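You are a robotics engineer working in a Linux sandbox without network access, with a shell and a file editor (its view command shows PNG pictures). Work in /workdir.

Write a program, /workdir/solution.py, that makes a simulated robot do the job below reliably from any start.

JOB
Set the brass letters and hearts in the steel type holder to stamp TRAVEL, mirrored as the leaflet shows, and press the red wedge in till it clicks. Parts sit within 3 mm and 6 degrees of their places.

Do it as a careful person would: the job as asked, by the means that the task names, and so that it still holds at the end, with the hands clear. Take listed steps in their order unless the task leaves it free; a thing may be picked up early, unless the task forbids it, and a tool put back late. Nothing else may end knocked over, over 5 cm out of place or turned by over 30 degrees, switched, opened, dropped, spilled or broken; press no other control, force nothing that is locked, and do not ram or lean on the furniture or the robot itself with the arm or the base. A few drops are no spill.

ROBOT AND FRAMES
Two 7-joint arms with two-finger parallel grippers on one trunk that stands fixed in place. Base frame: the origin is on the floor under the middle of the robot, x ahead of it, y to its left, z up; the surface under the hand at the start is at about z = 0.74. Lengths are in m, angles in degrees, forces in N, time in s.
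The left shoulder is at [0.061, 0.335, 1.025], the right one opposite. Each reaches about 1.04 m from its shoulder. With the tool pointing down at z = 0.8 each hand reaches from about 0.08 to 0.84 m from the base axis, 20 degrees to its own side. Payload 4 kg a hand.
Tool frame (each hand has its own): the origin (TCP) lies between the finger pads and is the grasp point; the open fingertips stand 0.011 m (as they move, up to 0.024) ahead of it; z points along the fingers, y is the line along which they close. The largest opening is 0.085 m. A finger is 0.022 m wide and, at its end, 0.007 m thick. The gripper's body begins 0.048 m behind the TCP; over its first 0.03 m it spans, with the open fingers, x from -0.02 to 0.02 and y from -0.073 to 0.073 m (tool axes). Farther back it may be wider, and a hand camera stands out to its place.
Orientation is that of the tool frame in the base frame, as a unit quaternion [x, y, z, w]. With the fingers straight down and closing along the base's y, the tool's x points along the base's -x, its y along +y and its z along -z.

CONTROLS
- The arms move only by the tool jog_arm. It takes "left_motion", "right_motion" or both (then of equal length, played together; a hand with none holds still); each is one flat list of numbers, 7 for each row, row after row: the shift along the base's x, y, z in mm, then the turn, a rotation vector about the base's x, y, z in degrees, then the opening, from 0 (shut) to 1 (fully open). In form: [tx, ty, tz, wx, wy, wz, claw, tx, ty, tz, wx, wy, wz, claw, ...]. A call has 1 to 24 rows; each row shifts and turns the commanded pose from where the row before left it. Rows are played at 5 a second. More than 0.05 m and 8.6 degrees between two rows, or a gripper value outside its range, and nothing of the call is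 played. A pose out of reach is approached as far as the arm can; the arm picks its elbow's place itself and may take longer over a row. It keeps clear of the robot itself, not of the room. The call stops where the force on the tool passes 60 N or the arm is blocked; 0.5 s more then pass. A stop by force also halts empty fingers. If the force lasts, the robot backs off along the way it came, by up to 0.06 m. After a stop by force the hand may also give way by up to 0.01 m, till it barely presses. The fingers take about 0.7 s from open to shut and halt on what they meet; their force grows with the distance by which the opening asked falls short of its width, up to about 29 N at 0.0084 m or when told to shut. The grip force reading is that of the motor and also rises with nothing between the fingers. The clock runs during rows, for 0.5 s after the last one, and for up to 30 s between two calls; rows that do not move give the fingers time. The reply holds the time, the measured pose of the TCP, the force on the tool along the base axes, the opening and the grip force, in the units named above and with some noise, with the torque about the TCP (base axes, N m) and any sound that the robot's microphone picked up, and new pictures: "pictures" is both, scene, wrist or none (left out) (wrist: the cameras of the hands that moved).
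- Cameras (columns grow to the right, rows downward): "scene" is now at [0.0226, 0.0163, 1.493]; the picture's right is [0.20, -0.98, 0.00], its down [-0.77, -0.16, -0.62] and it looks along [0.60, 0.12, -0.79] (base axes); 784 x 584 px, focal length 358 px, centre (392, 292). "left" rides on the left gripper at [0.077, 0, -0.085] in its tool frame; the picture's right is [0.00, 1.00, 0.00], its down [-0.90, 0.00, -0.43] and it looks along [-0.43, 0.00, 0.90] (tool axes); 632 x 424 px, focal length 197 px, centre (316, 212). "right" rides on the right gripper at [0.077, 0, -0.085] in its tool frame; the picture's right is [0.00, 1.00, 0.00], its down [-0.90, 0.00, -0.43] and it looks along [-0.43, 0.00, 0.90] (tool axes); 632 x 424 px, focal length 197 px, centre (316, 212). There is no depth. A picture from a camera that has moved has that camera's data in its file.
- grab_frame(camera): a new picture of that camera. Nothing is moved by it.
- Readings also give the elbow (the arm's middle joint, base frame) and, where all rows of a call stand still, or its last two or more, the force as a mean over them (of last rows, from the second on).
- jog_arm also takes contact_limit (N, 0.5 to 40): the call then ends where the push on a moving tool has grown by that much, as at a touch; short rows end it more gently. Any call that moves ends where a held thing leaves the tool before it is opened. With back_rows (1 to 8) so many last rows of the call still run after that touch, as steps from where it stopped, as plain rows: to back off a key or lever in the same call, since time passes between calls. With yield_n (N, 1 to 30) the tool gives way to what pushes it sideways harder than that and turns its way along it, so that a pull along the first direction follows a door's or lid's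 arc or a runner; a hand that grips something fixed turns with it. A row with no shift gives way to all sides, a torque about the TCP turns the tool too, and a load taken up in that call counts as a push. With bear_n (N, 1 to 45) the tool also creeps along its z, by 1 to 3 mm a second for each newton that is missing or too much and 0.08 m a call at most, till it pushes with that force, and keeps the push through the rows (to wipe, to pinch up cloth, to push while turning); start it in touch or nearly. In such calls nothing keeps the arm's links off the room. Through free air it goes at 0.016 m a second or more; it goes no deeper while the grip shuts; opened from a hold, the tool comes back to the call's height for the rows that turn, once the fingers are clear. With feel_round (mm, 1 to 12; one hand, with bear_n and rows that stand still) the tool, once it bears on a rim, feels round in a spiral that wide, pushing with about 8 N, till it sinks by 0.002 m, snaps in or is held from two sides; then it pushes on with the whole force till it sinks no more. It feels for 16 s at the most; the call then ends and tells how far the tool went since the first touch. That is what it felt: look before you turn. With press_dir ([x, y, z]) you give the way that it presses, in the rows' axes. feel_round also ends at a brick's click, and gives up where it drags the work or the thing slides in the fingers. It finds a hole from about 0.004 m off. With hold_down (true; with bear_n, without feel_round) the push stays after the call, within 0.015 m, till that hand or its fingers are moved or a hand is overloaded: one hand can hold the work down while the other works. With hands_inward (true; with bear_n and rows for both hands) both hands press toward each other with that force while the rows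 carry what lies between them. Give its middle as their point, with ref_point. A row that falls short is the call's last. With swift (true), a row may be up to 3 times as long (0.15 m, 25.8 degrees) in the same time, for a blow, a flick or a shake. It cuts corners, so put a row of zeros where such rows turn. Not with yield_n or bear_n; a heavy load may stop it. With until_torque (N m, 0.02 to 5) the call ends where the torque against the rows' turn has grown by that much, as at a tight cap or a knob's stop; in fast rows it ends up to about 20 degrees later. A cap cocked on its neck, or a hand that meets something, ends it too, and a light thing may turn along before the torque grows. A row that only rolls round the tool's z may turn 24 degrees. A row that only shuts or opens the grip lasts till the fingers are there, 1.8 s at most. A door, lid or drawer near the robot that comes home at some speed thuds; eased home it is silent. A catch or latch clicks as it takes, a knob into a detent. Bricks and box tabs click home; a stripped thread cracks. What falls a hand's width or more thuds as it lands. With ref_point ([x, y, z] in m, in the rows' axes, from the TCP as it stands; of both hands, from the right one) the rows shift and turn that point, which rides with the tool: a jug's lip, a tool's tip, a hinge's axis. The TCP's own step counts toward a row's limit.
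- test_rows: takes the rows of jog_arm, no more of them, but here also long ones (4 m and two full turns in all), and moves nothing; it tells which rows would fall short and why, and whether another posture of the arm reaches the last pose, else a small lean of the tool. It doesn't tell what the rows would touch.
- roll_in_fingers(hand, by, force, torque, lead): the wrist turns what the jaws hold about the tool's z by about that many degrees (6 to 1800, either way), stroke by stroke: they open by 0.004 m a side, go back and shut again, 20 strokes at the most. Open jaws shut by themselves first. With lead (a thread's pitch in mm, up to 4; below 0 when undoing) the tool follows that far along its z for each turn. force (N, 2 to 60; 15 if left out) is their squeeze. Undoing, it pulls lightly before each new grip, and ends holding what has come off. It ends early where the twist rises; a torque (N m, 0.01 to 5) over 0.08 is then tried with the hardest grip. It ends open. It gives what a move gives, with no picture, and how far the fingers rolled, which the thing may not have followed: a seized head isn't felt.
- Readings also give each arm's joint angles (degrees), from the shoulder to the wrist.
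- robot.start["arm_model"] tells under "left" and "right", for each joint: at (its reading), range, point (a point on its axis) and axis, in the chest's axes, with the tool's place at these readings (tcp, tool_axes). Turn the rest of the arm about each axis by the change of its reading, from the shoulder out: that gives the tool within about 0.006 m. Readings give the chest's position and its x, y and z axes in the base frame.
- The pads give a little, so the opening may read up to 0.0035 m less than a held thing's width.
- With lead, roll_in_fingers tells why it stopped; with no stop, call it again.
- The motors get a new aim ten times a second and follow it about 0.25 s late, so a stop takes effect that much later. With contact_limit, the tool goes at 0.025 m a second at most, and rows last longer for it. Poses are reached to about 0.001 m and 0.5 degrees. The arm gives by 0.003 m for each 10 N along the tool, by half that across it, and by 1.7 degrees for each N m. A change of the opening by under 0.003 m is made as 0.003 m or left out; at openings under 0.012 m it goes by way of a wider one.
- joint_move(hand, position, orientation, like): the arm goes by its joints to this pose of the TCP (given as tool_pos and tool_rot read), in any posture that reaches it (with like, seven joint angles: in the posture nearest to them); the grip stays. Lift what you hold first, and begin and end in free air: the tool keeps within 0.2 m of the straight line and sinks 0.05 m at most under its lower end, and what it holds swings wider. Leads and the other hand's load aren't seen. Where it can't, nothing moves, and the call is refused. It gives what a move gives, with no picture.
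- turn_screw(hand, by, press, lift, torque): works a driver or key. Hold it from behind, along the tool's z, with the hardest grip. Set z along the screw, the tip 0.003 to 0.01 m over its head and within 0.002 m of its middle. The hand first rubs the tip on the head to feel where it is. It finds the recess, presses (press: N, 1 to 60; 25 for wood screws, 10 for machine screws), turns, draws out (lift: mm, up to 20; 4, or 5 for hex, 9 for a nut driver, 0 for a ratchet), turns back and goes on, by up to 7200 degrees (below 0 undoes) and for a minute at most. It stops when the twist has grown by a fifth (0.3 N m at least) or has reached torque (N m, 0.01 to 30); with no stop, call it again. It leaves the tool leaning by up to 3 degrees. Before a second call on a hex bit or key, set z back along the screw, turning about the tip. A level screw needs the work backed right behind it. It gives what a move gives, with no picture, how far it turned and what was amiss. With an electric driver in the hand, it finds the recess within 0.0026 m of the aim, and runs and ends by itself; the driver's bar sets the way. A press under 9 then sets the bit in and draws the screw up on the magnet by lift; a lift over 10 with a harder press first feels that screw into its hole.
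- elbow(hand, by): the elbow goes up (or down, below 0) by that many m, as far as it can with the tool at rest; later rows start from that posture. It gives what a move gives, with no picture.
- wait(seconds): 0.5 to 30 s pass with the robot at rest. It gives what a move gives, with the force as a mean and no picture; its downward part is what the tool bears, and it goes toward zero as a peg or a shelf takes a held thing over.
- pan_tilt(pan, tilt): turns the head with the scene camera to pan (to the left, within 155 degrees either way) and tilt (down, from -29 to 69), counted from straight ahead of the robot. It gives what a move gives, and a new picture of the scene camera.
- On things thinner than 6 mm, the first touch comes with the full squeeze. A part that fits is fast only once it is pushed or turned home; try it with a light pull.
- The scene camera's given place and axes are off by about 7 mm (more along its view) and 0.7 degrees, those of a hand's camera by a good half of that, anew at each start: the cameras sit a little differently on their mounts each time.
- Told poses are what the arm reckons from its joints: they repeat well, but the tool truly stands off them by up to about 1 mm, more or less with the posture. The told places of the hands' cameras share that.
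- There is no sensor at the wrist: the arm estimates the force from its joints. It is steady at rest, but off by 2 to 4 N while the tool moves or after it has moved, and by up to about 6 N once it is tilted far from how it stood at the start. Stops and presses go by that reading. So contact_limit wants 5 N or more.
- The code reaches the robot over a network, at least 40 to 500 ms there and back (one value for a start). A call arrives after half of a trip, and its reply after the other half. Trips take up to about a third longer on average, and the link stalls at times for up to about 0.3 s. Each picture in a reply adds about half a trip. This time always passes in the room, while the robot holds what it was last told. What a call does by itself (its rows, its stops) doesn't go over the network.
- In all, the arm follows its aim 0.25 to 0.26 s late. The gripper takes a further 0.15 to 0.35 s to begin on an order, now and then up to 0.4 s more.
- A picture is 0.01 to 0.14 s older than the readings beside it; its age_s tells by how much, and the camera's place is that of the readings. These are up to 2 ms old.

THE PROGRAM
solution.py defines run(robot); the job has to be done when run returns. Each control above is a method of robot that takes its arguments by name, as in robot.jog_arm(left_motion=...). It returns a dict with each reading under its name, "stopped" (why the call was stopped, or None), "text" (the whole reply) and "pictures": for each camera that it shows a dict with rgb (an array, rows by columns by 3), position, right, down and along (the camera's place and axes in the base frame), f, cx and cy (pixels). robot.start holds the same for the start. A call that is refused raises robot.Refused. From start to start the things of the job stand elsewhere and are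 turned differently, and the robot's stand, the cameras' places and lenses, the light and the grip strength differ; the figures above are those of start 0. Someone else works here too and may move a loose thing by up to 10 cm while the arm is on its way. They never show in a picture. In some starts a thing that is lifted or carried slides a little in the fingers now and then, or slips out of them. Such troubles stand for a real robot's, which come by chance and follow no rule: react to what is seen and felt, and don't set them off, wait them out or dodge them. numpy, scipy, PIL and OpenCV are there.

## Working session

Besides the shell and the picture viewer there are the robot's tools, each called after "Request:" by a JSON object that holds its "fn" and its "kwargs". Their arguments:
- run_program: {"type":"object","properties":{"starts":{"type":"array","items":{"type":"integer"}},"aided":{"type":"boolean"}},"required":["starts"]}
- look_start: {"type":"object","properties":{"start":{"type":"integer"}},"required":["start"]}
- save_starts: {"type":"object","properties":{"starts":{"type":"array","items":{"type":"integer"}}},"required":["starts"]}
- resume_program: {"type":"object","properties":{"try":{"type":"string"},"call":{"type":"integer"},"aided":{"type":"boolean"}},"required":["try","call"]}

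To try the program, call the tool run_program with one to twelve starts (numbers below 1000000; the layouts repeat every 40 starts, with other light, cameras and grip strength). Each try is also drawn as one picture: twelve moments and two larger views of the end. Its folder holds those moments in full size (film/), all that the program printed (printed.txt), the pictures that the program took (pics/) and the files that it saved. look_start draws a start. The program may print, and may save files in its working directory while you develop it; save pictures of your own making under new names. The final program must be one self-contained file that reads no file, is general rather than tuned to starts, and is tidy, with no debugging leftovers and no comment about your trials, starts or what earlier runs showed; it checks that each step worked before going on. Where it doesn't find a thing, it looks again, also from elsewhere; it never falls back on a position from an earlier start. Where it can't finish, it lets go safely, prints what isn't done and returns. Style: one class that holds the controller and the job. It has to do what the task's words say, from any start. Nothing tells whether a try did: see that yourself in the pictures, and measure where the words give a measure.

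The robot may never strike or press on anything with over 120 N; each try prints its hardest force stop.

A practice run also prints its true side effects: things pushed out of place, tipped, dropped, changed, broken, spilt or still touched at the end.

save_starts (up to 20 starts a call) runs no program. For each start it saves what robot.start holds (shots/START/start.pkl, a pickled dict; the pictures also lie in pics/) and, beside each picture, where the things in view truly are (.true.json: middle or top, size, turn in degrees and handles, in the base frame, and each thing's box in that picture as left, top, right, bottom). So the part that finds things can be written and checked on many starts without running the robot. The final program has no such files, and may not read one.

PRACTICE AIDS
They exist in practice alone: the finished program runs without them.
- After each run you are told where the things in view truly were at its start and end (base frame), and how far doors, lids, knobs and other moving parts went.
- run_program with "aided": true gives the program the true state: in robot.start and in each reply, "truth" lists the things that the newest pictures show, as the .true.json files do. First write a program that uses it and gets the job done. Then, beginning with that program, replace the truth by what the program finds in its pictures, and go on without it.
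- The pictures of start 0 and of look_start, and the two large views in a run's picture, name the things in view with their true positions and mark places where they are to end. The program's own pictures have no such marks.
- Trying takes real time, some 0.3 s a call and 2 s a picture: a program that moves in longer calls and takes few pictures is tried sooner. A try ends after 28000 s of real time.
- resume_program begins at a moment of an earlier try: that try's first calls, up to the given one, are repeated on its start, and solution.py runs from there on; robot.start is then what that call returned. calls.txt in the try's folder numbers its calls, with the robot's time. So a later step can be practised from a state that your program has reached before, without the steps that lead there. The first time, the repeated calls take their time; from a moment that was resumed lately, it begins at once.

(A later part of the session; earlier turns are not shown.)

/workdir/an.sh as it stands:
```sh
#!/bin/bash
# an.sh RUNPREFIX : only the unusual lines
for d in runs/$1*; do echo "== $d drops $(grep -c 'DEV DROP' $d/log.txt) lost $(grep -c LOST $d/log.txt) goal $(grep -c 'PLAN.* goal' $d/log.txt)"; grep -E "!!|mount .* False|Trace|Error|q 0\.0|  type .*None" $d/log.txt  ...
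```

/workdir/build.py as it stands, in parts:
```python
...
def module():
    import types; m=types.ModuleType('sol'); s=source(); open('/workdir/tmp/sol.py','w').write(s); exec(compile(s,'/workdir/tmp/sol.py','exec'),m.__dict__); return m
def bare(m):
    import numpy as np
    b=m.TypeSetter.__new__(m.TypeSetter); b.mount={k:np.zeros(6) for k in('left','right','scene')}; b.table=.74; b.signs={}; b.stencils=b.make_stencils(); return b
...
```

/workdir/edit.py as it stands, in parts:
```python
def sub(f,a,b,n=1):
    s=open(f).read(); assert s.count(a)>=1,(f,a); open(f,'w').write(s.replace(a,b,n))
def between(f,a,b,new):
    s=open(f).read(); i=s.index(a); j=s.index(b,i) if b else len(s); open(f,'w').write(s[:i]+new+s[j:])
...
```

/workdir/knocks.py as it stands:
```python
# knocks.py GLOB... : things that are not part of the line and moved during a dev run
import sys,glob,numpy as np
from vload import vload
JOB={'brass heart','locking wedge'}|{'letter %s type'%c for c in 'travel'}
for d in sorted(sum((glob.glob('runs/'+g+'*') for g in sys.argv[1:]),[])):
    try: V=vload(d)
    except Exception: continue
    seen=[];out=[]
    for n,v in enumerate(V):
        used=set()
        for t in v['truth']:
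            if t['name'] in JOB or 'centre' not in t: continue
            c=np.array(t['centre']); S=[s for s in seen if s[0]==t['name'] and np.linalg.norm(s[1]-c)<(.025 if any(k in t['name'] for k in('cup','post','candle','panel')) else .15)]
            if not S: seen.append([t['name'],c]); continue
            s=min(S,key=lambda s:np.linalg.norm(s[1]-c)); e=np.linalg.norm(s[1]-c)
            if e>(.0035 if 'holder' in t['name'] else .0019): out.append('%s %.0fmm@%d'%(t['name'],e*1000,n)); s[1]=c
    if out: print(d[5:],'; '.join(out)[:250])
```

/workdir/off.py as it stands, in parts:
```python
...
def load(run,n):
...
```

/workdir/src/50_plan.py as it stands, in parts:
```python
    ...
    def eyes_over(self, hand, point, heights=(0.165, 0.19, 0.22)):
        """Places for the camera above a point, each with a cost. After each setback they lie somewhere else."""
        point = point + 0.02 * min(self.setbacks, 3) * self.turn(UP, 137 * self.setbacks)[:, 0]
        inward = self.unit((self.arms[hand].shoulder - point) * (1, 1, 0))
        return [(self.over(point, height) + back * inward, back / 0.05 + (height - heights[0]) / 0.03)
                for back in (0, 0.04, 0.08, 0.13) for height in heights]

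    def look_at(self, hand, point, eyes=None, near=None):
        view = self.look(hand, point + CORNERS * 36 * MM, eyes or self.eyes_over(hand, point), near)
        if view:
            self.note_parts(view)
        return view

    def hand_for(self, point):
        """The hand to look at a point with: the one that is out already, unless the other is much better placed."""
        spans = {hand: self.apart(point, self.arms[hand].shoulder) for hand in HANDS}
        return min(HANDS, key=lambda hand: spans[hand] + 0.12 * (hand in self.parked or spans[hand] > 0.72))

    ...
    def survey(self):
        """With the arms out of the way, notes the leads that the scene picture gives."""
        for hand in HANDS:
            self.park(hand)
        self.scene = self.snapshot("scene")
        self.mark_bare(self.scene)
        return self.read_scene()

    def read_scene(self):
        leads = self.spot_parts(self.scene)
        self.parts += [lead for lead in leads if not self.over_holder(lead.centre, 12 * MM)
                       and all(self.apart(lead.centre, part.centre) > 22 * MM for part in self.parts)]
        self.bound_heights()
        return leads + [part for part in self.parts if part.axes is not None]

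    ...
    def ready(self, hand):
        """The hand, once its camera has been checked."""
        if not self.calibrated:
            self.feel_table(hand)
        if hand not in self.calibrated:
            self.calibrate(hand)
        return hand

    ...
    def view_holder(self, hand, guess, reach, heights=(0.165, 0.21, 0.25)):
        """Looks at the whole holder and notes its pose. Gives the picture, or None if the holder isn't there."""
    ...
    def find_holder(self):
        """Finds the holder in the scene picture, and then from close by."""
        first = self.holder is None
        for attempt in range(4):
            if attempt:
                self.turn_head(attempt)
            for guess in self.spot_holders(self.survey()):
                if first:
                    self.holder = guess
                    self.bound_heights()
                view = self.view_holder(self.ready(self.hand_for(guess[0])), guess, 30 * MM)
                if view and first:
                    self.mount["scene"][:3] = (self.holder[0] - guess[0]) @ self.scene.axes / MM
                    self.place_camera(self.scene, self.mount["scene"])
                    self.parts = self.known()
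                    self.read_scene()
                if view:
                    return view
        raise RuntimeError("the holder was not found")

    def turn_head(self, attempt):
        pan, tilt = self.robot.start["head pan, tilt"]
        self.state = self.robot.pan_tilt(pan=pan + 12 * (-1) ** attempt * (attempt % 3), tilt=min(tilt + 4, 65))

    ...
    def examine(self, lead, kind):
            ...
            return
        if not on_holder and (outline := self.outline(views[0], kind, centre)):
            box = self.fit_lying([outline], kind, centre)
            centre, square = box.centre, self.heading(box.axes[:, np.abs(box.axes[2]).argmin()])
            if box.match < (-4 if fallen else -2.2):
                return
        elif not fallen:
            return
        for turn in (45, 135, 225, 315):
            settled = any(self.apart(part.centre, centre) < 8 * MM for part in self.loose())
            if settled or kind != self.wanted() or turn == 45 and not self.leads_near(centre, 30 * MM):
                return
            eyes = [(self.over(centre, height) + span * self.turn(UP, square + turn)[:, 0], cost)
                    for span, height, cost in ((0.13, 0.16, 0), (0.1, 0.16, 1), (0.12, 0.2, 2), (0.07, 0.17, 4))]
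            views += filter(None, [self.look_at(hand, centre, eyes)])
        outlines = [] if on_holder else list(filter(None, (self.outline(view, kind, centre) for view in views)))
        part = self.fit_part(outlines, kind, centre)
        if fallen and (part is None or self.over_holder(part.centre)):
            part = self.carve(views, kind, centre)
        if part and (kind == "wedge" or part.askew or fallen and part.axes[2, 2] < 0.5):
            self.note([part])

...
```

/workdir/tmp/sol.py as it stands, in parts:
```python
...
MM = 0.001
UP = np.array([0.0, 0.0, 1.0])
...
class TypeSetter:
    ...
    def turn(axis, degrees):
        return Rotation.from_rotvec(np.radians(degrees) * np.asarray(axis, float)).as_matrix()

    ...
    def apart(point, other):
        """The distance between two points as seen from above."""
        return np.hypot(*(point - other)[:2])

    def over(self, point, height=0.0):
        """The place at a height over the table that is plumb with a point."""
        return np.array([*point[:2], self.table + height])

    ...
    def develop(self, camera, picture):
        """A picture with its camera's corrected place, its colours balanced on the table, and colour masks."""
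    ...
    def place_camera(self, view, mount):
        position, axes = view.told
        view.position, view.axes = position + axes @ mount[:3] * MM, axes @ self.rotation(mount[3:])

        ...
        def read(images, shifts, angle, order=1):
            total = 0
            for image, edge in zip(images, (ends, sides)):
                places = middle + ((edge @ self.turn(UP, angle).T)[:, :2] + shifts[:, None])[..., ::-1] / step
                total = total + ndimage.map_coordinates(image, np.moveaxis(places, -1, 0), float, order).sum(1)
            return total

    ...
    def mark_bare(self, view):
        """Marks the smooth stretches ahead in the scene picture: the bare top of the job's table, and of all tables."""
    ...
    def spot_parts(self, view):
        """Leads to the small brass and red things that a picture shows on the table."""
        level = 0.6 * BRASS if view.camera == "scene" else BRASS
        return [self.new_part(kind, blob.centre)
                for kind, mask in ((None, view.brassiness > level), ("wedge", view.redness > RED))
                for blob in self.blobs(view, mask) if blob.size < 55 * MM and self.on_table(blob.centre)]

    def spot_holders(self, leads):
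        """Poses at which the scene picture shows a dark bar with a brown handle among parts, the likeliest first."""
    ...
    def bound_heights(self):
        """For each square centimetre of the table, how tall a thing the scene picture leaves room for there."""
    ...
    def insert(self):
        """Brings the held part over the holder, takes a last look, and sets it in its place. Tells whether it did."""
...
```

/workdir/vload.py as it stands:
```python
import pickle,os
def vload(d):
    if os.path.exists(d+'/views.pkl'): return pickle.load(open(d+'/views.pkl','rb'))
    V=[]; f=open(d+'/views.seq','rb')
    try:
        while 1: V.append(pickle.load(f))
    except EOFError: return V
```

```bash
cd /workdir && cat > tmp/scn.py <<'E'
import sys; sys.path.insert(0,'/workdir')
import glob,re,pickle,types,numpy as np,build
m=build.module(); MM=.001
def first(d,N):
    f=open(d+'/views.seq','rb'); V=[]
    try:
        while len(V)<N: V.append(pickle.load(f))
    except EOFError: pass
    return V
E1=[];E2=[];E0=[]
for d in sorted(glob.glob('runs/02[3-7]_*')+glob.glob('runs/03[34568]_*')):
    try: L=open(d+'/log.txt').read(); k=int(re.search(r"pic (\d+) \w+ \['view_holder'",L)[1]); V=first(d,k+2)
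    except Exception: continue
    b=build.bare(m); b.parts=[]; b.scene=b.develop('scene',V[0]['pic']); b.mark_bare(b.scene); leads=b.spot_parts(b.scene)
    T={tuple(t['centre']) for v in V for t in v['truth'] if ('type' in t['name'] and 'letter' in t['name'] or 'brass heart'==t['name'])}
    D=[np.array(t)-l.centre for t in T for l in leads if b.apart(np.array(t),l.centre)<.03]
    true=np.median(D,0)[:2]
    for _ in range(2):
        D=[np.array(t)-l.centre for t in T for l in leads if np.hypot(*(np.array(t)-l.centre)[:2]-true)<.012]; true=np.mean(D,0)[:2]
    known=[p[1] for p in V[k]['parts'] if p[2] is not None]
    off=[c-l.centre for c in known for l in leads if b.apart(c,l.centre)<.03]
    e2=(np.median(off+[np.zeros(3)],0)[:2]-true)/MM
    e1=((V[k+1]['holder'][0]-V[k]['holder'][0])[:2]-true)/MM
    E0.append(np.hypot(*true)/MM);E1.append(np.hypot(*e1));E2.append(np.hypot(*e2))
    if max(E1[-1],E2[-1])>9: print(d[5:],'true',(true/MM).round(),'holder',e1.round(),'parts',e2.round(),len(off),len(known))
for n,E in(('none',E0),('holder',E1),('parts',E2)): print(n,len(E),np.percentile(E,(50,90,100)).round(1))
E
python tmp/scn.py
```

```text
024_start22 true [-16. -14.] holder [13. 11.] parts [1. 2.] 5 5
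026_start44 true [-15.  -2.] holder [14.  1.] parts [0. 2.] 7 7
034_start202 true [13.  2.] holder [12.  6.] parts [-1. -2.] 5 5
034_start203 true [5. 3.] holder [12.  4.] parts [ 1. -3.] 8 8
034_start205 true [-16.  -6.] holder [12. -2.] parts [0. 2.] 5 5
036_start209 true [-1.  8.] holder [11.  0.] parts [-3. -3.] 4 4
038_start212 true [14. 11.] holder [15.  6.] parts [-1. -2.] 5 5
038_start215 true [9. 4.] holder [-9. -4.] parts [-4. -1.] 4 4
038_start216 true [  2. -11.] holder [11. -3.] parts [0. 1.] 4 4
038_start249 true [-24.  11.] holder [10. -1.] parts [ 6. -1.] 4 4
none 47 [14.2 20.4 26. ]
holder 47 [ 6.1 12.3 17.5]
parts 47 [2.3 3.9 5.6]
```

```bash
cd /workdir && python - <<'E'
from edit import *
between(P,'''            for guess in self.spot_holders(self.survey()):''','''        raise RuntimeError("the holder was not found")''','''            leads = self.survey()
            for guess in self.spot_holders(leads):
                if first:
                    self.holder = guess
                    self.bound_heights()
                view = self.view_holder(self.ready(self.hand_for(guess[0])), guess, 30 * MM)
                if view and first:
                    self.align_scene(leads)
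                if view:
                    return view
''')
sub(P,'''    def turn_head(self, attempt):''','''    def align_scene(self, leads):
        """Shifts the scene camera so that its leads meet the types seen from close by, and reads its picture anew."""
        self.parts = self.known()
        offsets = [part.centre - lead.centre for part in self.parts for lead in leads
                   if lead.axes is None and self.apart(part.centre, lead.centre) < 30 * MM]
        self.mount["scene"][:3] = np.median(offsets + [np.zeros(3)], 0) @ self.scene.axes / MM
        self.place_camera(self.scene, self.mount["scene"])
        self.read_scene()

    def turn_head(self, attempt):''')
sub(P,'''        return [(self.over(point, height) + back * inward, back / 0.05 + (height - heights[0]) / 0.03)
                for back in (0, 0.04, 0.08, 0.13) for height in heights]
''','''        return [(self.over(point, height) + back * self.turn(UP, aside) @ inward,
                 back / 0.05 + abs(aside) / 50 + (height - heights[0]) / 0.03)
                for back, aside in [(0, 0), *itertools.product((0.04, 0.08, 0.13), (0, 60, -60))] for height in heights]
''')
sub(P,'''        for turn in (45, 135, 225, 315):
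''','''        for turn in (45, 135, 225, 315, 0, 90, 180, 270):
''')
sub(P,'''            views += filter(None, [self.look_at(hand, centre, eyes)])
''','''            if len(views) < 5:
                views += filter(None, [self.look_at(hand, centre, eyes)])
''')
E
awk 'length>120{print FILENAME":"FNR": "length}' src/*.py; sed -n '/def examine/,/def leads_near/p' src/50_plan.py; python build.py dev.py
```

```text
    def examine(self, lead, kind):
        """Looks at a lead from above and, unless that settles it, from four sides to see how it lies."""
        self.examined.append((kind == "wedge", lead.centre))
        hand, centre = self.ready(self.hand_for(lead.centre)), lead.centre
        on_holder = self.over_holder(centre, 0)
        fallen = kind in self.last_seen and self.apart(centre, self.last_seen[kind]) < 0.3
        views = [self.read_line(hand) if on_holder else self.look_at(hand, centre)]
        square = self.heading(self.holder[1][:, 0])
        if views[0] is None:
            return
        if not on_holder and (outline := self.outline(views[0], kind, centre)):
            box = self.fit_lying([outline], kind, centre)
            centre, square = box.centre, self.heading(box.axes[:, np.abs(box.axes[2]).argmin()])
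            if box.match < (-4 if fallen else -2.2):
                return
        elif not fallen:
            return
        for turn in (45, 135, 225, 315, 0, 90, 180, 270):
            settled = any(self.apart(part.centre, centre) < 8 * MM for part in self.loose())
            if settled or kind != self.wanted() or turn == 45 and not self.leads_near(centre, 30 * MM):
                return
            eyes = [(self.over(centre, height) + span * self.turn(UP, square + turn)[:, 0], cost)
                    for span, height, cost in ((0.13, 0.16, 0), (0.1, 0.16, 1), (0.12, 0.2, 2), (0.07, 0.17, 4))]
            if len(views) < 5:
                views += filter(None, [self.look_at(hand, centre, eyes)])
        outlines = [] if on_holder else list(filter(None, (self.outline(view, kind, centre) for view in views)))
        part = self.fit_part(outlines, kind, centre)
        if fallen and (part is None or self.over_holder(part.centre)):
            part = self.carve(views, kind, centre)
        if part and (kind == "wedge" or part.askew or fallen and part.axes[2, 2] < 0.5):
            self.note([part])

    def leads_near(self, point, distance):
1690 lines
```

Request:
{"fn": "run_program", "kwargs": {"starts": [215,249,217,219,220], "aided": true}}

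```text
start 215: the program ran to its end; ended at 669 s after 317 calls; force stops 0; side effects: none; picture: runs/039_start215/film.png
truly, at the start (base frame, m): brass heart middle [0.727, 0.324, 0.752], turned 59.0 degrees; letter l type middle [0.462, 0.007, 0.752], turned -59.0 degrees; letter e type middle [0.494, 0.071, 0.752], turned 114.0 degrees; letter v type middle [0.723, 0.395, 0.752], turned -136.0 degrees; letter a type middle [0.658, -0.115, 0.752], turned 93.0 degrees; letter r type middle [0.626, 0.385, 0.752], turned -77.0 degrees; letter t type middle [0.621, 0.209, 0.752], turned 64.0 degrees; brass heart middle [0.438, 0.063, 0.752], turned 27.0 degrees; locking wedge middle [0.524, 0.302, 0.748], turned 39.0 degrees; heart figure middle [0.52, 0.55, 0.769], turned -90.0 degrees; birthday candle middle [0.625, 0.54, 0.785], turned 180.0 degrees; birthday candle middle [0.625, 0.579, 0.785], turned 180.0 degrees; five figure middle [0.52, 0.618, 0.776], turned -90.0 degrees; brass candle cup middle [0.355, 0.546, 0.752], turned -180.0 degrees; brass candle cup middle [0.415, 0.582, 0.752], turned -180.0 degrees; letter y type middle [0.667, 0.28, 0.752], turned -86.0 degrees
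truly, at the end (base frame, m): brass heart middle [0.56, 0.027, 0.76], turned -90.0 degrees; letter l type middle [0.56, 0.135, 0.76], turned -90.0 degrees; letter e type middle [0.56, 0.118, 0.76], turned -90.0 degrees; letter v type middle [0.56, 0.1, 0.76], turned -90.0 degrees; letter a type middle [0.56, 0.08, 0.76], turned -90.0 degrees; letter r type middle [0.56, 0.06, 0.76], turned -90.0 degrees; letter t type middle [0.56, 0.043, 0.76], turned -90.0 degrees; brass heart middle [0.56, 0.151, 0.76], turned -90.0 degrees; locking wedge middle [0.56, 0.01, 0.759], turned -90.0 degrees; brass candle cup middle [0.355, 0.546, 0.752], turned -180.0 degrees; brass candle cup middle [0.355, 0.618, 0.752], turned -180.0 degrees; brass candle cup middle [0.415, 0.582, 0.752], turned -180.0 degrees; brass candle cup middle [0.415, 0.654, 0.752], turned -180.0 degrees; heart figure middle [0.52, 0.55, 0.769], turned -90.0 degrees; brass candle cup middle [0.355, 0.69, 0.752], turned -180.0 degrees; five figure middle [0.52, 0.618, 0.776], turned -90.0 degrees
TRAVEL is set, and the wedge has clicked.
pics 57 cpu 34 MB 236

start 249: the program ran to its end; ended at 647 s after 350 calls; force stops 0; side effects: none; picture: runs/039_start249/film.png
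truly, at the start (base frame, m): brass heart middle [0.675, 0.189, 0.752], turned 82.0 degrees; letter l type middle [0.544, -0.027, 0.752], turned 13.0 degrees; letter e type middle [0.543, -0.157, 0.752], turned -148.0 degrees; letter v type middle [0.454, 0.114, 0.752], turned -25.0 degrees; letter a type middle [0.47, -0.06, 0.752], turned 56.0 degrees; letter r type middle [0.872, 0.116, 0.752], turned -165.0 degrees; letter t type middle [0.454, -0.206, 0.752], turned -172.0 degrees; brass heart middle [0.696, -0.352, 0.752], turned -31.0 degrees; locking wedge middle [0.708, -0.209, 0.748], turned 150.0 degrees; letter k type middle [0.605, -0.24, 0.752], turned -88.0 degrees; corner post middle [0.6, -0.48, 0.798], turned -90.0 degrees; steel type holder middle [0.61, -0.032, 0.749], turned -90.0 degrees; letter f type middle [0.705, -0.17, 0.752], turned -93.0 degrees; corner post middle [0.66, -0.48, 0.798], turned -90.0 degrees; corner post middle [0.6, -0.54, 0.798], turned -90.0 degrees; post holder middle [0.63, -0.51, 0.75], turned -90.0 degrees
truly, at the end (base frame, m): brass heart middle [0.61, 0.001, 0.76], turned -90.0 degrees; letter l type middle [0.61, -0.015, 0.76], turned -90.0 degrees; letter e type middle [0.61, -0.032, 0.76], turned -90.0 degrees; letter v type middle [0.61, -0.05, 0.76], turned -90.0 degrees; letter a type middle [0.61, -0.07, 0.76], turned -90.0 degrees; letter r type middle [0.61, -0.09, 0.76], turned -90.0 degrees; letter t type middle [0.61, -0.107, 0.76], turned -90.0 degrees; brass heart middle [0.61, -0.123, 0.76], turned -90.0 degrees; locking wedge middle [0.61, -0.14, 0.759], turned -90.0 degrees; brass candle cup middle [0.405, 0.54, 0.752], turned -180.0 degrees; brass candle cup middle [0.405, 0.468,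 0.752], turned -180.0 degrees; brass candle cup middle [0.465, 0.504, 0.752], turned -180.0 degrees; brass candle cup middle [0.405, 0.396, 0.752], turned -180.0 degrees; brass candle cup middle [0.465, 0.432, 0.752], turned -180.0 degrees; flower figure middle [0.57, 0.536, 0.773], turned -90.0 degrees; five figure middle [0.57, 0.468, 0.776], turned -90.0 degrees
TRAVEL is set, and the wedge has clicked.
pics 66 cpu 44 MB 235

start 217: the program ran to its end; ended at 602 s after 328 calls; force stops 0; side effects: none; picture: runs/039_start217/film.png
truly, at the start (base frame, m): brass heart middle [0.719, 0.198, 0.752], turned 179.0 degrees; letter l type middle [0.555, 0.202, 0.752], turned 140.0 degrees; letter e type middle [0.507, -0.156, 0.752], turned -147.0 degrees; letter v type middle [0.577, 0.25, 0.752], turned 70.0 degrees; letter a type middle [0.652, -0.199, 0.752], turned 134.0 degrees; letter r type middle [0.42, 0.238, 0.752], turned -8.0 degrees; letter t type middle [0.5, -0.077, 0.752], turned -165.0 degrees; brass heart middle [0.703, -0.149, 0.752], turned -57.0 degrees; locking wedge middle [0.686, 0.311, 0.748], turned -116.0 degrees; letter k type middle [0.555, -0.19, 0.752], turned -88.0 degrees; heart figure middle [0.52, 0.45, 0.769], turned -90.0 degrees; birthday candle middle [0.625, 0.44, 0.785], turned 180.0 degrees; letter y type middle [0.667, 0.18, 0.752], turned -86.0 degrees; letter f type middle [0.655, -0.12, 0.752], turned -93.0 degrees; birthday candle middle [0.625, 0.479, 0.785], turned 180.0 degrees; corner post middle [0.55, -0.43, 0.798], turned -90.0 degrees
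truly, at the end (base frame, m): brass heart middle [0.56, -0.073, 0.76], turned -90.0 degrees; letter l type middle [0.56, 0.035, 0.76], turned -90.0 degrees; letter e type middle [0.56, 0.018, 0.76], turned -90.0 degrees; letter v type middle [0.56, 0.0, 0.76], turned -90.0 degrees; letter a type middle [0.56, -0.02, 0.76], turned -90.0 degrees; letter r type middle [0.56, -0.04, 0.76], turned -90.0 degrees; letter t type middle [0.56, -0.057, 0.76], turned -90.0 degrees; brass heart middle [0.56, 0.051, 0.76], turned -90.0 degrees; locking wedge middle [0.56, -0.09, 0.759], turned 90.0 degrees; brass candle cup middle [0.355, 0.518, 0.752], turned 180.0 degrees; brass candle cup middle [0.355, 0.59, 0.752], turned 180.0 degrees; brass candle cup middle [0.355, 0.446, 0.752], turned 180.0 degrees; brass candle cup middle [0.415, 0.554, 0.752], turned 180.0 degrees; brass candle cup middle [0.415, 0.482, 0.752], turned 180.0 degrees; five figure middle [0.52, 0.518, 0.776], turned -90.0 degrees; corner post middle [0.55, -0.49, 0.798], turned -90.0 degrees
TRAVEL is set, and the wedge has clicked.
pics 59 cpu 39 MB 236

start 219: the program ran to its end; ended at 588 s after 329 calls; force stops 0; side effects: none; picture: runs/039_start219/film.png
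truly, at the start (base frame, m): brass heart middle [0.731, 0.279, 0.752], turned -5.0 degrees; letter l type middle [0.454, 0.216, 0.752], turned -74.0 degrees; letter e type middle [0.452, -0.073, 0.752], turned 28.0 degrees; letter v type middle [0.678, 0.056, 0.752], turned 67.0 degrees; letter a type middle [0.666, -0.198, 0.752], turned -60.0 degrees; letter r type middle [0.633, 0.31, 0.752], turned 66.0 degrees; letter t type middle [0.555, -0.151, 0.752], turned -98.0 degrees; brass heart middle [0.509, 0.083, 0.752], turned 130.0 degrees; locking wedge middle [0.449, 0.27, 0.748], turned -44.0 degrees; letter k type middle [0.605, -0.14, 0.752], turned -88.0 degrees; corner post middle [0.6, -0.38, 0.798], turned -90.0 degrees; corner post middle [0.66, -0.38, 0.798], turned -90.0 degrees; corner post middle [0.6, -0.44, 0.798], turned -90.0 degrees; steel type holder middle [0.61, 0.068, 0.749], turned -90.0 degrees; letter y type middle [0.717, 0.23, 0.752], turned -86.0 degrees; letter f type middle [0.705, -0.07, 0.752], turned -93.0 degrees
truly, at the end (base frame, m): brass heart middle [0.611, -0.023, 0.76], turned -90.0 degrees; letter l type middle [0.611, 0.085, 0.76], turned -90.0 degrees; letter e type middle [0.611, 0.068, 0.76], turned -90.0 degrees; letter v type middle [0.611, 0.05, 0.76], turned -90.0 degrees; letter a type middle [0.61, 0.029, 0.76], turned -90.0 degrees; letter r type middle [0.611, 0.01, 0.76], turned -90.0 degrees; letter t type middle [0.61, -0.007, 0.76], turned -90.0 degrees; brass heart middle [0.611, 0.101, 0.76], turned -90.0 degrees; locking wedge middle [0.61, -0.041, 0.759], turned 90.0 degrees; brass candle cup middle [0.405, 0.496, 0.752], turned 180.0 degrees; brass candle cup middle [0.405, 0.568, 0.752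], turned 180.0 degrees; brass candle cup middle [0.465, 0.532, 0.752], turned 180.0 degrees; brass candle cup middle [0.405, 0.64, 0.752], turned 180.0 degrees; brass candle cup middle [0.465, 0.604, 0.752], turned 180.0 degrees; heart figure middle [0.57, 0.5, 0.769], turned -90.0 degrees; five figure middle [0.57, 0.568, 0.776], turned -90.0 degrees
TRAVEL is set, and the wedge has clicked.
pics 60 cpu 39 MB 236

start 220: the program ran to its end; ended at 751 s after 399 calls; force stops 0; side effects: none; picture: runs/039_start220/film.png
truly, at the start (base frame, m): brass heart middle [0.583, 0.398, 0.752], turned 94.0 degrees; letter l type middle [0.66, 0.107, 0.752], turned 102.0 degrees; letter e type middle [0.48, -0.229, 0.752], turned -17.0 degrees; letter v type middle [0.554, 0.344, 0.752], turned -65.0 degrees; letter a type middle [0.625, -0.131, 0.752], turned 167.0 degrees; letter r type middle [0.37, 0.217, 0.752], turned -68.0 degrees; letter t type middle [0.542, -0.149, 0.752], turned -117.0 degrees; brass heart middle [0.457, -0.11, 0.752], turned -66.0 degrees; locking wedge middle [0.682, 0.44, 0.748], turned -67.0 degrees; corner post middle [0.55, -0.28, 0.798], turned -90.0 degrees; letter k type middle [0.555, -0.04, 0.752], turned -88.0 degrees; corner post middle [0.61, -0.28, 0.798], turned -90.0 degrees; corner post middle [0.55, -0.34, 0.798], turned -90.0 degrees; corner post middle [0.61, -0.34, 0.798], turned -90.0 degrees; steel type holder middle [0.56, 0.168, 0.749], turned -90.0 degrees; post holder middle [0.58, -0.31, 0.75], turned -90.0 degrees
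truly, at the end (base frame, m): brass heart middle [0.561, 0.077, 0.76], turned -90.0 degrees; letter l type middle [0.561, 0.185, 0.76], turned -90.0 degrees; letter e type middle [0.56, 0.169, 0.76], turned -90.0 degrees; letter v type middle [0.56, 0.15, 0.76], turned -90.0 degrees; letter a type middle [0.561, 0.13, 0.76], turned -90.0 degrees; letter r type middle [0.561, 0.111, 0.76], turned -90.0 degrees; letter t type middle [0.561, 0.093, 0.76], turned -90.0 degrees; brass heart middle [0.56, 0.201, 0.76], turned -90.0 degrees; locking wedge middle [0.561, 0.06, 0.759], turned 90.0 degrees; brass candle cup middle [0.355, 0.596, 0.752], turned 180.0 degrees; brass candle cup middle [0.415, 0.632, 0.752], turned 180.0 degrees; brass candle cup middle [0.355, 0.668, 0.752], turned 180.0 degrees; heart figure middle [0.52, 0.6, 0.769], turned -90.0 degrees; brass candle cup middle [0.415, 0.704, 0.752], turned 180.0 degrees; five figure middle [0.52, 0.668, 0.776], turned -90.0 degrees; brass candle cup middle [0.355, 0.74, 0.752], turned 180.0 degrees
TRAVEL is set, and the wedge has clicked.
pics 88 cpu 56 MB 236
```

```bash
cd /workdir; ls; ls runs | tail -12; ./an.sh 039 200 20; python knocks.py 039; grep "PLAN R" runs/039_start249/log.txt | cut -c1-250
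```

```text
an.sh
base.py
base2.py
build.py
crop.py
dev.py
devdrop.py
devfar.py
devrim.py
devshift.py
edit.py
ex1.py
ex2.py
knocks.py
lg.sh
lst.py
m3.sh
mkglyph.py
mont.py
off.py
pics
pv.sh
runs
seqs.py
shots
solution.py
src
start0
sv.py
t10.py
t11.py
t12.py
t13.py
t14.py
t15.py
t16.py
t17.py
t18.py
t19.py
t2.py
t20.py
t21.py
t22.py
t23.py
t3.py
t4.py
t5.py
t6.py
t7.py
t8.py
t9.py
tmp
tpl1.py
truth.py
vis.py
vload.py
037_start209
038_start212
038_start213
038_start214
038_start215
038_start216
038_start249
039_start215
039_start217
039_start219
039_start220
039_start249
== runs/039_start215 drops 0 lost 1 goal 1
 312.8 !! TAKE FAILED None 0.0308
 659.0 !! play left False None [ -0.4 -0.3 -20.9] [50.7, 53.0, 37.0, 70.6, -31.8, 66.1, -102.3] 0.0
== runs/039_start217 drops 0 lost 0 goal 2
 369.7 !! ELBOW right [-97, 28, -86, 108, 29, 72, 112] [-84, 13, -58, 108, 12, 66, 132]
 592.1 !! play left False None [ 0.2 -0.5 -18.4] [52.2, 60.1, 33.1, 51.3, -29.4, 75.0, -115.6] 0.0
== runs/039_start219 drops 0 lost 0 goal 2
 466.9 !! ELBOW left [-10, 49, -57, 108, 52, 54, 62] [16, 35, -15, 109, 14, 38, 96]
 577.8 !! play left False None [ 0.6 0.1 -14.2] [44.8, 61.6, 32.2, 46.3, -28.8, 77.8, -111.6] 0.0
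== runs/039_start220 drops 0 lost 2 goal 6
 5.1 !! ELBOW left [-96, 35, -94, 108, 36, 78, 102] [-84, 13, -58, 108, 12, 66, 132]
 259.5 !! no confirm
 539.9 !! ELBOW left [21, 52, -52, 91, 66, 48, 96] [39, 42, -18, 92, 31, 31, 120]
 576.9 !! TAKE FAILED None 0.0307
 611.3 !! TAKE FAILED None 0.0281
 740.0 !! play right False None [-0.2 -0.3 -7.3] [43.6, 54.0, 14.8, 57.9, -13.0, 69.7, -119.5] 0.0
== runs/039_start249 drops 0 lost 0 goal 4
 317.1 !! TAKE FAILED None 0.0312
 637.7 !! play right False None [ -0.1 -0.1 -13.4] [36.1, 50.4, 35.5, 73.9, -29.7, 65.0, -87.9] 0.0
039_start249 leaflet 7mm@33; leaflet 8mm@42
 305.0 PLAN R left goal [0.871 0.115 0.752] cost 40.2 yaw 15 lean 38 open 35 match 0.99 ('err', -1, -1, 0, 0, 'tilt', 0) [18. 65. 16.]
 327.7 PLAN R left goal [0.871 0.115 0.752] cost 41.1 yaw 15 lean 25 open 35 match 0.99 ('err', -1, -1, 0, 0, 'tilt', 0) [26. 67. 25.]
 363.6 PLAN R left insert [0.48  0.    0.752] cost 0.2 yaw -89 lean 0 open 35 match 0.99 ('err', 0, -1, 0, 1, 'tilt', 0) [70. 60. 57.]
```

```bash
cd /workdir; wc -l src/*.py; cat build.py; cat src/10_head.py src/20_types.py
```

```text
   59 src/10_head.py
   34 src/20_types.py
  196 src/30_motion.py
  436 src/40_vision.py
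  645 src/50_plan.py
  224 src/60_job.py
 1594 total
import glob,sys
def source(): return ''.join(open(f).read() for f in sorted(glob.glob('/workdir/src/*.py')))
def module():
    import types; m=types.ModuleType('sol'); s=source(); open('/workdir/tmp/sol.py','w').write(s); exec(compile(s,'/workdir/tmp/sol.py','exec'),m.__dict__); return m
def bare(m):
    import numpy as np
    b=m.TypeSetter.__new__(m.TypeSetter); b.mount={k:np.zeros(6) for k in('left','right','scene')}; b.table=.74; b.signs={}; b.stencils=b.make_stencils(); return b
if __name__=='__main__':
    s=source()
    for f in sys.argv[1:]: s+=open(f).read()
    open('/workdir/solution.py','w').write(s); compile(s,'s','exec'); print(len(s.splitlines()),'lines')
"""Sets the brass type for TRAVEL in the steel holder and locks it with the red wedge.

Lengths are in metres and angles in degrees. A pose is a pair (position, rotation matrix) in the base frame.
A part's own axes: x along the line of type (away from the handle), y from its nick to its back, z out of its face.
The holder has the axes of a part that is set in it, and its origin on the table under the middle of the channel.
"""
import contextlib
import itertools
from types import SimpleNamespace

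import cv2
import numpy as np
from scipy import ndimage
from scipy.optimize import least_squares, minimize
from scipy.spatial.transform import Rotation

MM = 0.001
UP = np.array([0.0, 0.0, 1.0])
CORNERS = np.array(list(itertools.product((-0.5, 0.5), repeat=3)))

HANDS = ("left", "right")
POINTING_DOWN = np.diag([-1.0, 1.0, -1.0])
ELBOW_UP = (0, 20, 0, 85, 0, 80)  # joint angles of an arm that is not twisted
FULL_GAP = 85 * MM
FINGER_REACH = 23.5 * MM
SHUT_REACH = 24.3 * MM
FINGER_HALF_WIDTH = 11 * MM
CAMERA_MOUNT = np.array([77.0, 0.0, -85.0]) * MM
CAMERA_AXES = np.array([[0.0, -0.902, -0.431], [1.0, 0.0, 0.0], [0.0, -0.431, 0.902]])
# The hand as spheres (x, y, z, radius in mm, tool axes), mirrored in y. A finger's y counts from its pad.
FINGER = [(x, y, z, 0) for x in (-11, -5.5, 0, 5.5, 11) for y, z in ((0, 23.5), (7, 23.5), (0, 12), (8, 13))]
FINGER += [(x, y, z, 0) for x in (-13, 0, 13) for y, z in ((12, 10), (18, 0))]
FINGER += [(-6, 9, -2, 8), (6, 9, -2, 8), (0, 20, -24, 16)]
PALM = [(0, 42, -52, 26), (0, 0, -90, 42), (0, 0, -150, 45), (0, 0, -230, 52), (0, 0, -310, 60), (82, 22, -97, 21)]
FREE_ROWS = 232  # the rows of a hand's picture in which the gripper never shows
BRASS = 0.2  # the levels of brassiness and redness at which a part begins
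RED = 0.17
FACE_MARKING = 0.6  # the marking that tells a type's face from its plain sides
RAYS = np.array([(np.cos(angle), np.sin(angle)) for angle in np.radians(np.arange(0, 360, 9))])
MAP_HALF = (0.6, 0.8)
CRUISE = 85 * MM  # the height of the TCP over the table on its way
HOLDER_CLARITY = 0.095
MOST_MOVES = 80
DETOUR = 7  # the cost of setting a part down on its way

TABLE = 0.74
HOLDER_SIZE = np.array([187.5, 57.5, 18.2]) * MM
HANDLE_SIZE = np.array([77.0, 20.0, 19.0]) * MM
CHANNEL_MOUTH = np.array([157.8, 23.8]) * MM
CHANNEL_LENGTH = 156 * MM
CHANNEL_FLOOR = 8 * MM
TYPE_DEPTH = 22 * MM
TYPE_HEIGHT = 23 * MM
WEDGE_SIZE = np.array([16.0, 22.0, 21.0]) * MM
WEDGE_TIP = 12.3 * MM
WEDGE_TAPER = 5 * MM

# The line as the leaflet shows it, from the handle's end on.
LINE = ("heart", "L", "E", "V", "A", "R", "T", "heart")

# Each type: its width in mm, and the outlines of its mirrored sign in tenths of a mm from the middle of its face.
TYPES = {
    "heart": (15.3, "-46,52 -58,42 -62,32 -62,12 -50,-6 0,-54 54,0 62,14 62,32 50,48 34,54 14,50 0,34 -22,54"),
    "L": (16.7, "-12,81 -16,75 -14,69 8,65 14,58 12,-62 4,-67 -18,-67 -36,-62 -48,-46 -54,-26 -66,-22 -70,-25 "
                "-66,-78 -64,-81 66,-81 70,-71 46,-63 42,-57 42,56 48,65 66,68 68,78 66,81"),
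    "E": (16.6, "-54,80 -59,40 -55,32 -45,34 -37,55 -25,65 15,66 13,7 -8,7 -18,16 -26,35 -35,33 -35,-32 -23,-32 "
                "-21,-19 -13,-8 13,-6 16,-53 14,-63 6,-68 -29,-66 -37,-62 -47,-49 -55,-26 -67,-23 -69,-33 -65,-78 "
                "-60,-81 66,-80 69,-77 66,-69 49,-65 42,-57 41,38 44,63 65,68 68,78 65,81"),
    "V": (20.3, "-86,80 -88,72 -72,64 -60,54 -6,-78 -2,-82 6,-80 14,-68 66,60 72,66 84,68 88,78 84,82 16,82 12,78 "
                "16,68 30,66 34,58 0,-26 -8,-36 -42,52 -36,64 -18,70 -18,78 -22,82"),
    "A": (20.2, "-4,81 -64,-58 -72,-65 -84,-66 -86,-77 -82,-80 -18,-80 -16,-70 -34,-61 -32,-49 -24,-28 18,-26 34,-28 "
                "40,-46 40,-58 32,-65 18,-69 20,-80 82,-81 86,-70 68,-62 56,-48 10,71 2,81 / 4,38 12,30 26,-12 "
                "24,-14 -16,-11"),
    "R": (18.3, "-38,70 -52,52 -52,30 -48,18 -24,-2 -32,-6 -40,-16 -54,-58 -60,-62 -74,-58 -78,-68 -60,-80 -36,-78 "
                "-24,-62 -18,-26 -12,-14 2,-6 22,-6 26,-10 24,-56 8,-68 8,-76 32,-78 76,-78 78,-68 74,-64 60,-62 "
                "52,-56 52,54 58,66 74,68 78,78 -12,80 / 22,68 26,66 26,8 2,6 -12,12 -20,18 -24,30 -20,56 -12,64 "
                "-2,68"),
    "T": (16.2, "-62,80 -67,46 -65,24 -53,26 -43,54 -34,62 -22,68 -13,64 -14,-56 -20,-64 -42,-68 -45,-78 -34,-82 "
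                "41,-80 44,-78 41,-68 20,-66 13,-58 12,64 14,68 27,66 38,60 51,38 54,24 62,22 67,26 63,78 53,82"),
    "F": (15.6, "-58,80 -64,36 -56,32 -48,36 -42,54 -34,62 -20,68 6,68 10,64 10,8 8,4 -16,6 -30,34 -38,32 -40,28 "
                "-40,-34 -36,-40 -28,-38 -26,-24 -16,-12 -10,-8 10,-10 10,-60 0,-66 -18,-68 -20,-78 -16,-82 62,-80 "
                "64,-74 60,-68 42,-66 38,-58 36,56 42,64 62,70 64,78 58,82"),
    "K": (19.6, "-76,80 -78,71 -56,59 -14,8 -32,-7 -60,-55 -66,-63 -80,-68 -84,-77 -80,-80 -18,-81 -14,-71 -28,-67 "
                "-32,-61 -10,-22 4,-8 26,-5 30,-7 30,-56 24,-65 10,-71 10,-78 12,-81 82,-81 84,-73 80,-68 66,-67 "
                "58,-60 56,52 62,64 80,67 84,77 80,81 10,78 12,68 20,67 30,60 30,10 20,7 2,13 -30,50 -30,62 -16,69 "
                "-18,81"),
    "P": (15.9, "-46,71 -57,59 -63,41 -66,37 -66,30 -55,0 -32,-16 10,-20 13,-24 13,-59 4,-65 -11,-65 -15,-77 -10,-81 "
                "63,-79 65,-69 46,-63 42,-55 40,28 44,61 63,67 65,77 59,81 -19,81 / -11,67 2,67 13,63 15,2 11,-4 "
                "-13,-4 -23,0 -32,16 -36,26 -32,49 -25,61"),
    "Y": (19.8, "-82,80 -85,72 -64,62 -56,54 -16,-19 -17,-58 -23,-64 -44,-67 -47,-70 -46,-79 39,-80 39,-67 23,-66 "
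                "13,-59 12,-21 59,58 68,66 83,70 85,78 82,81 12,81 10,72 27,67 29,61 0,10 -10,0 -39,54 -39,60 -34,66 "
                "-20,71 -20,78 -28,81"),
}
```

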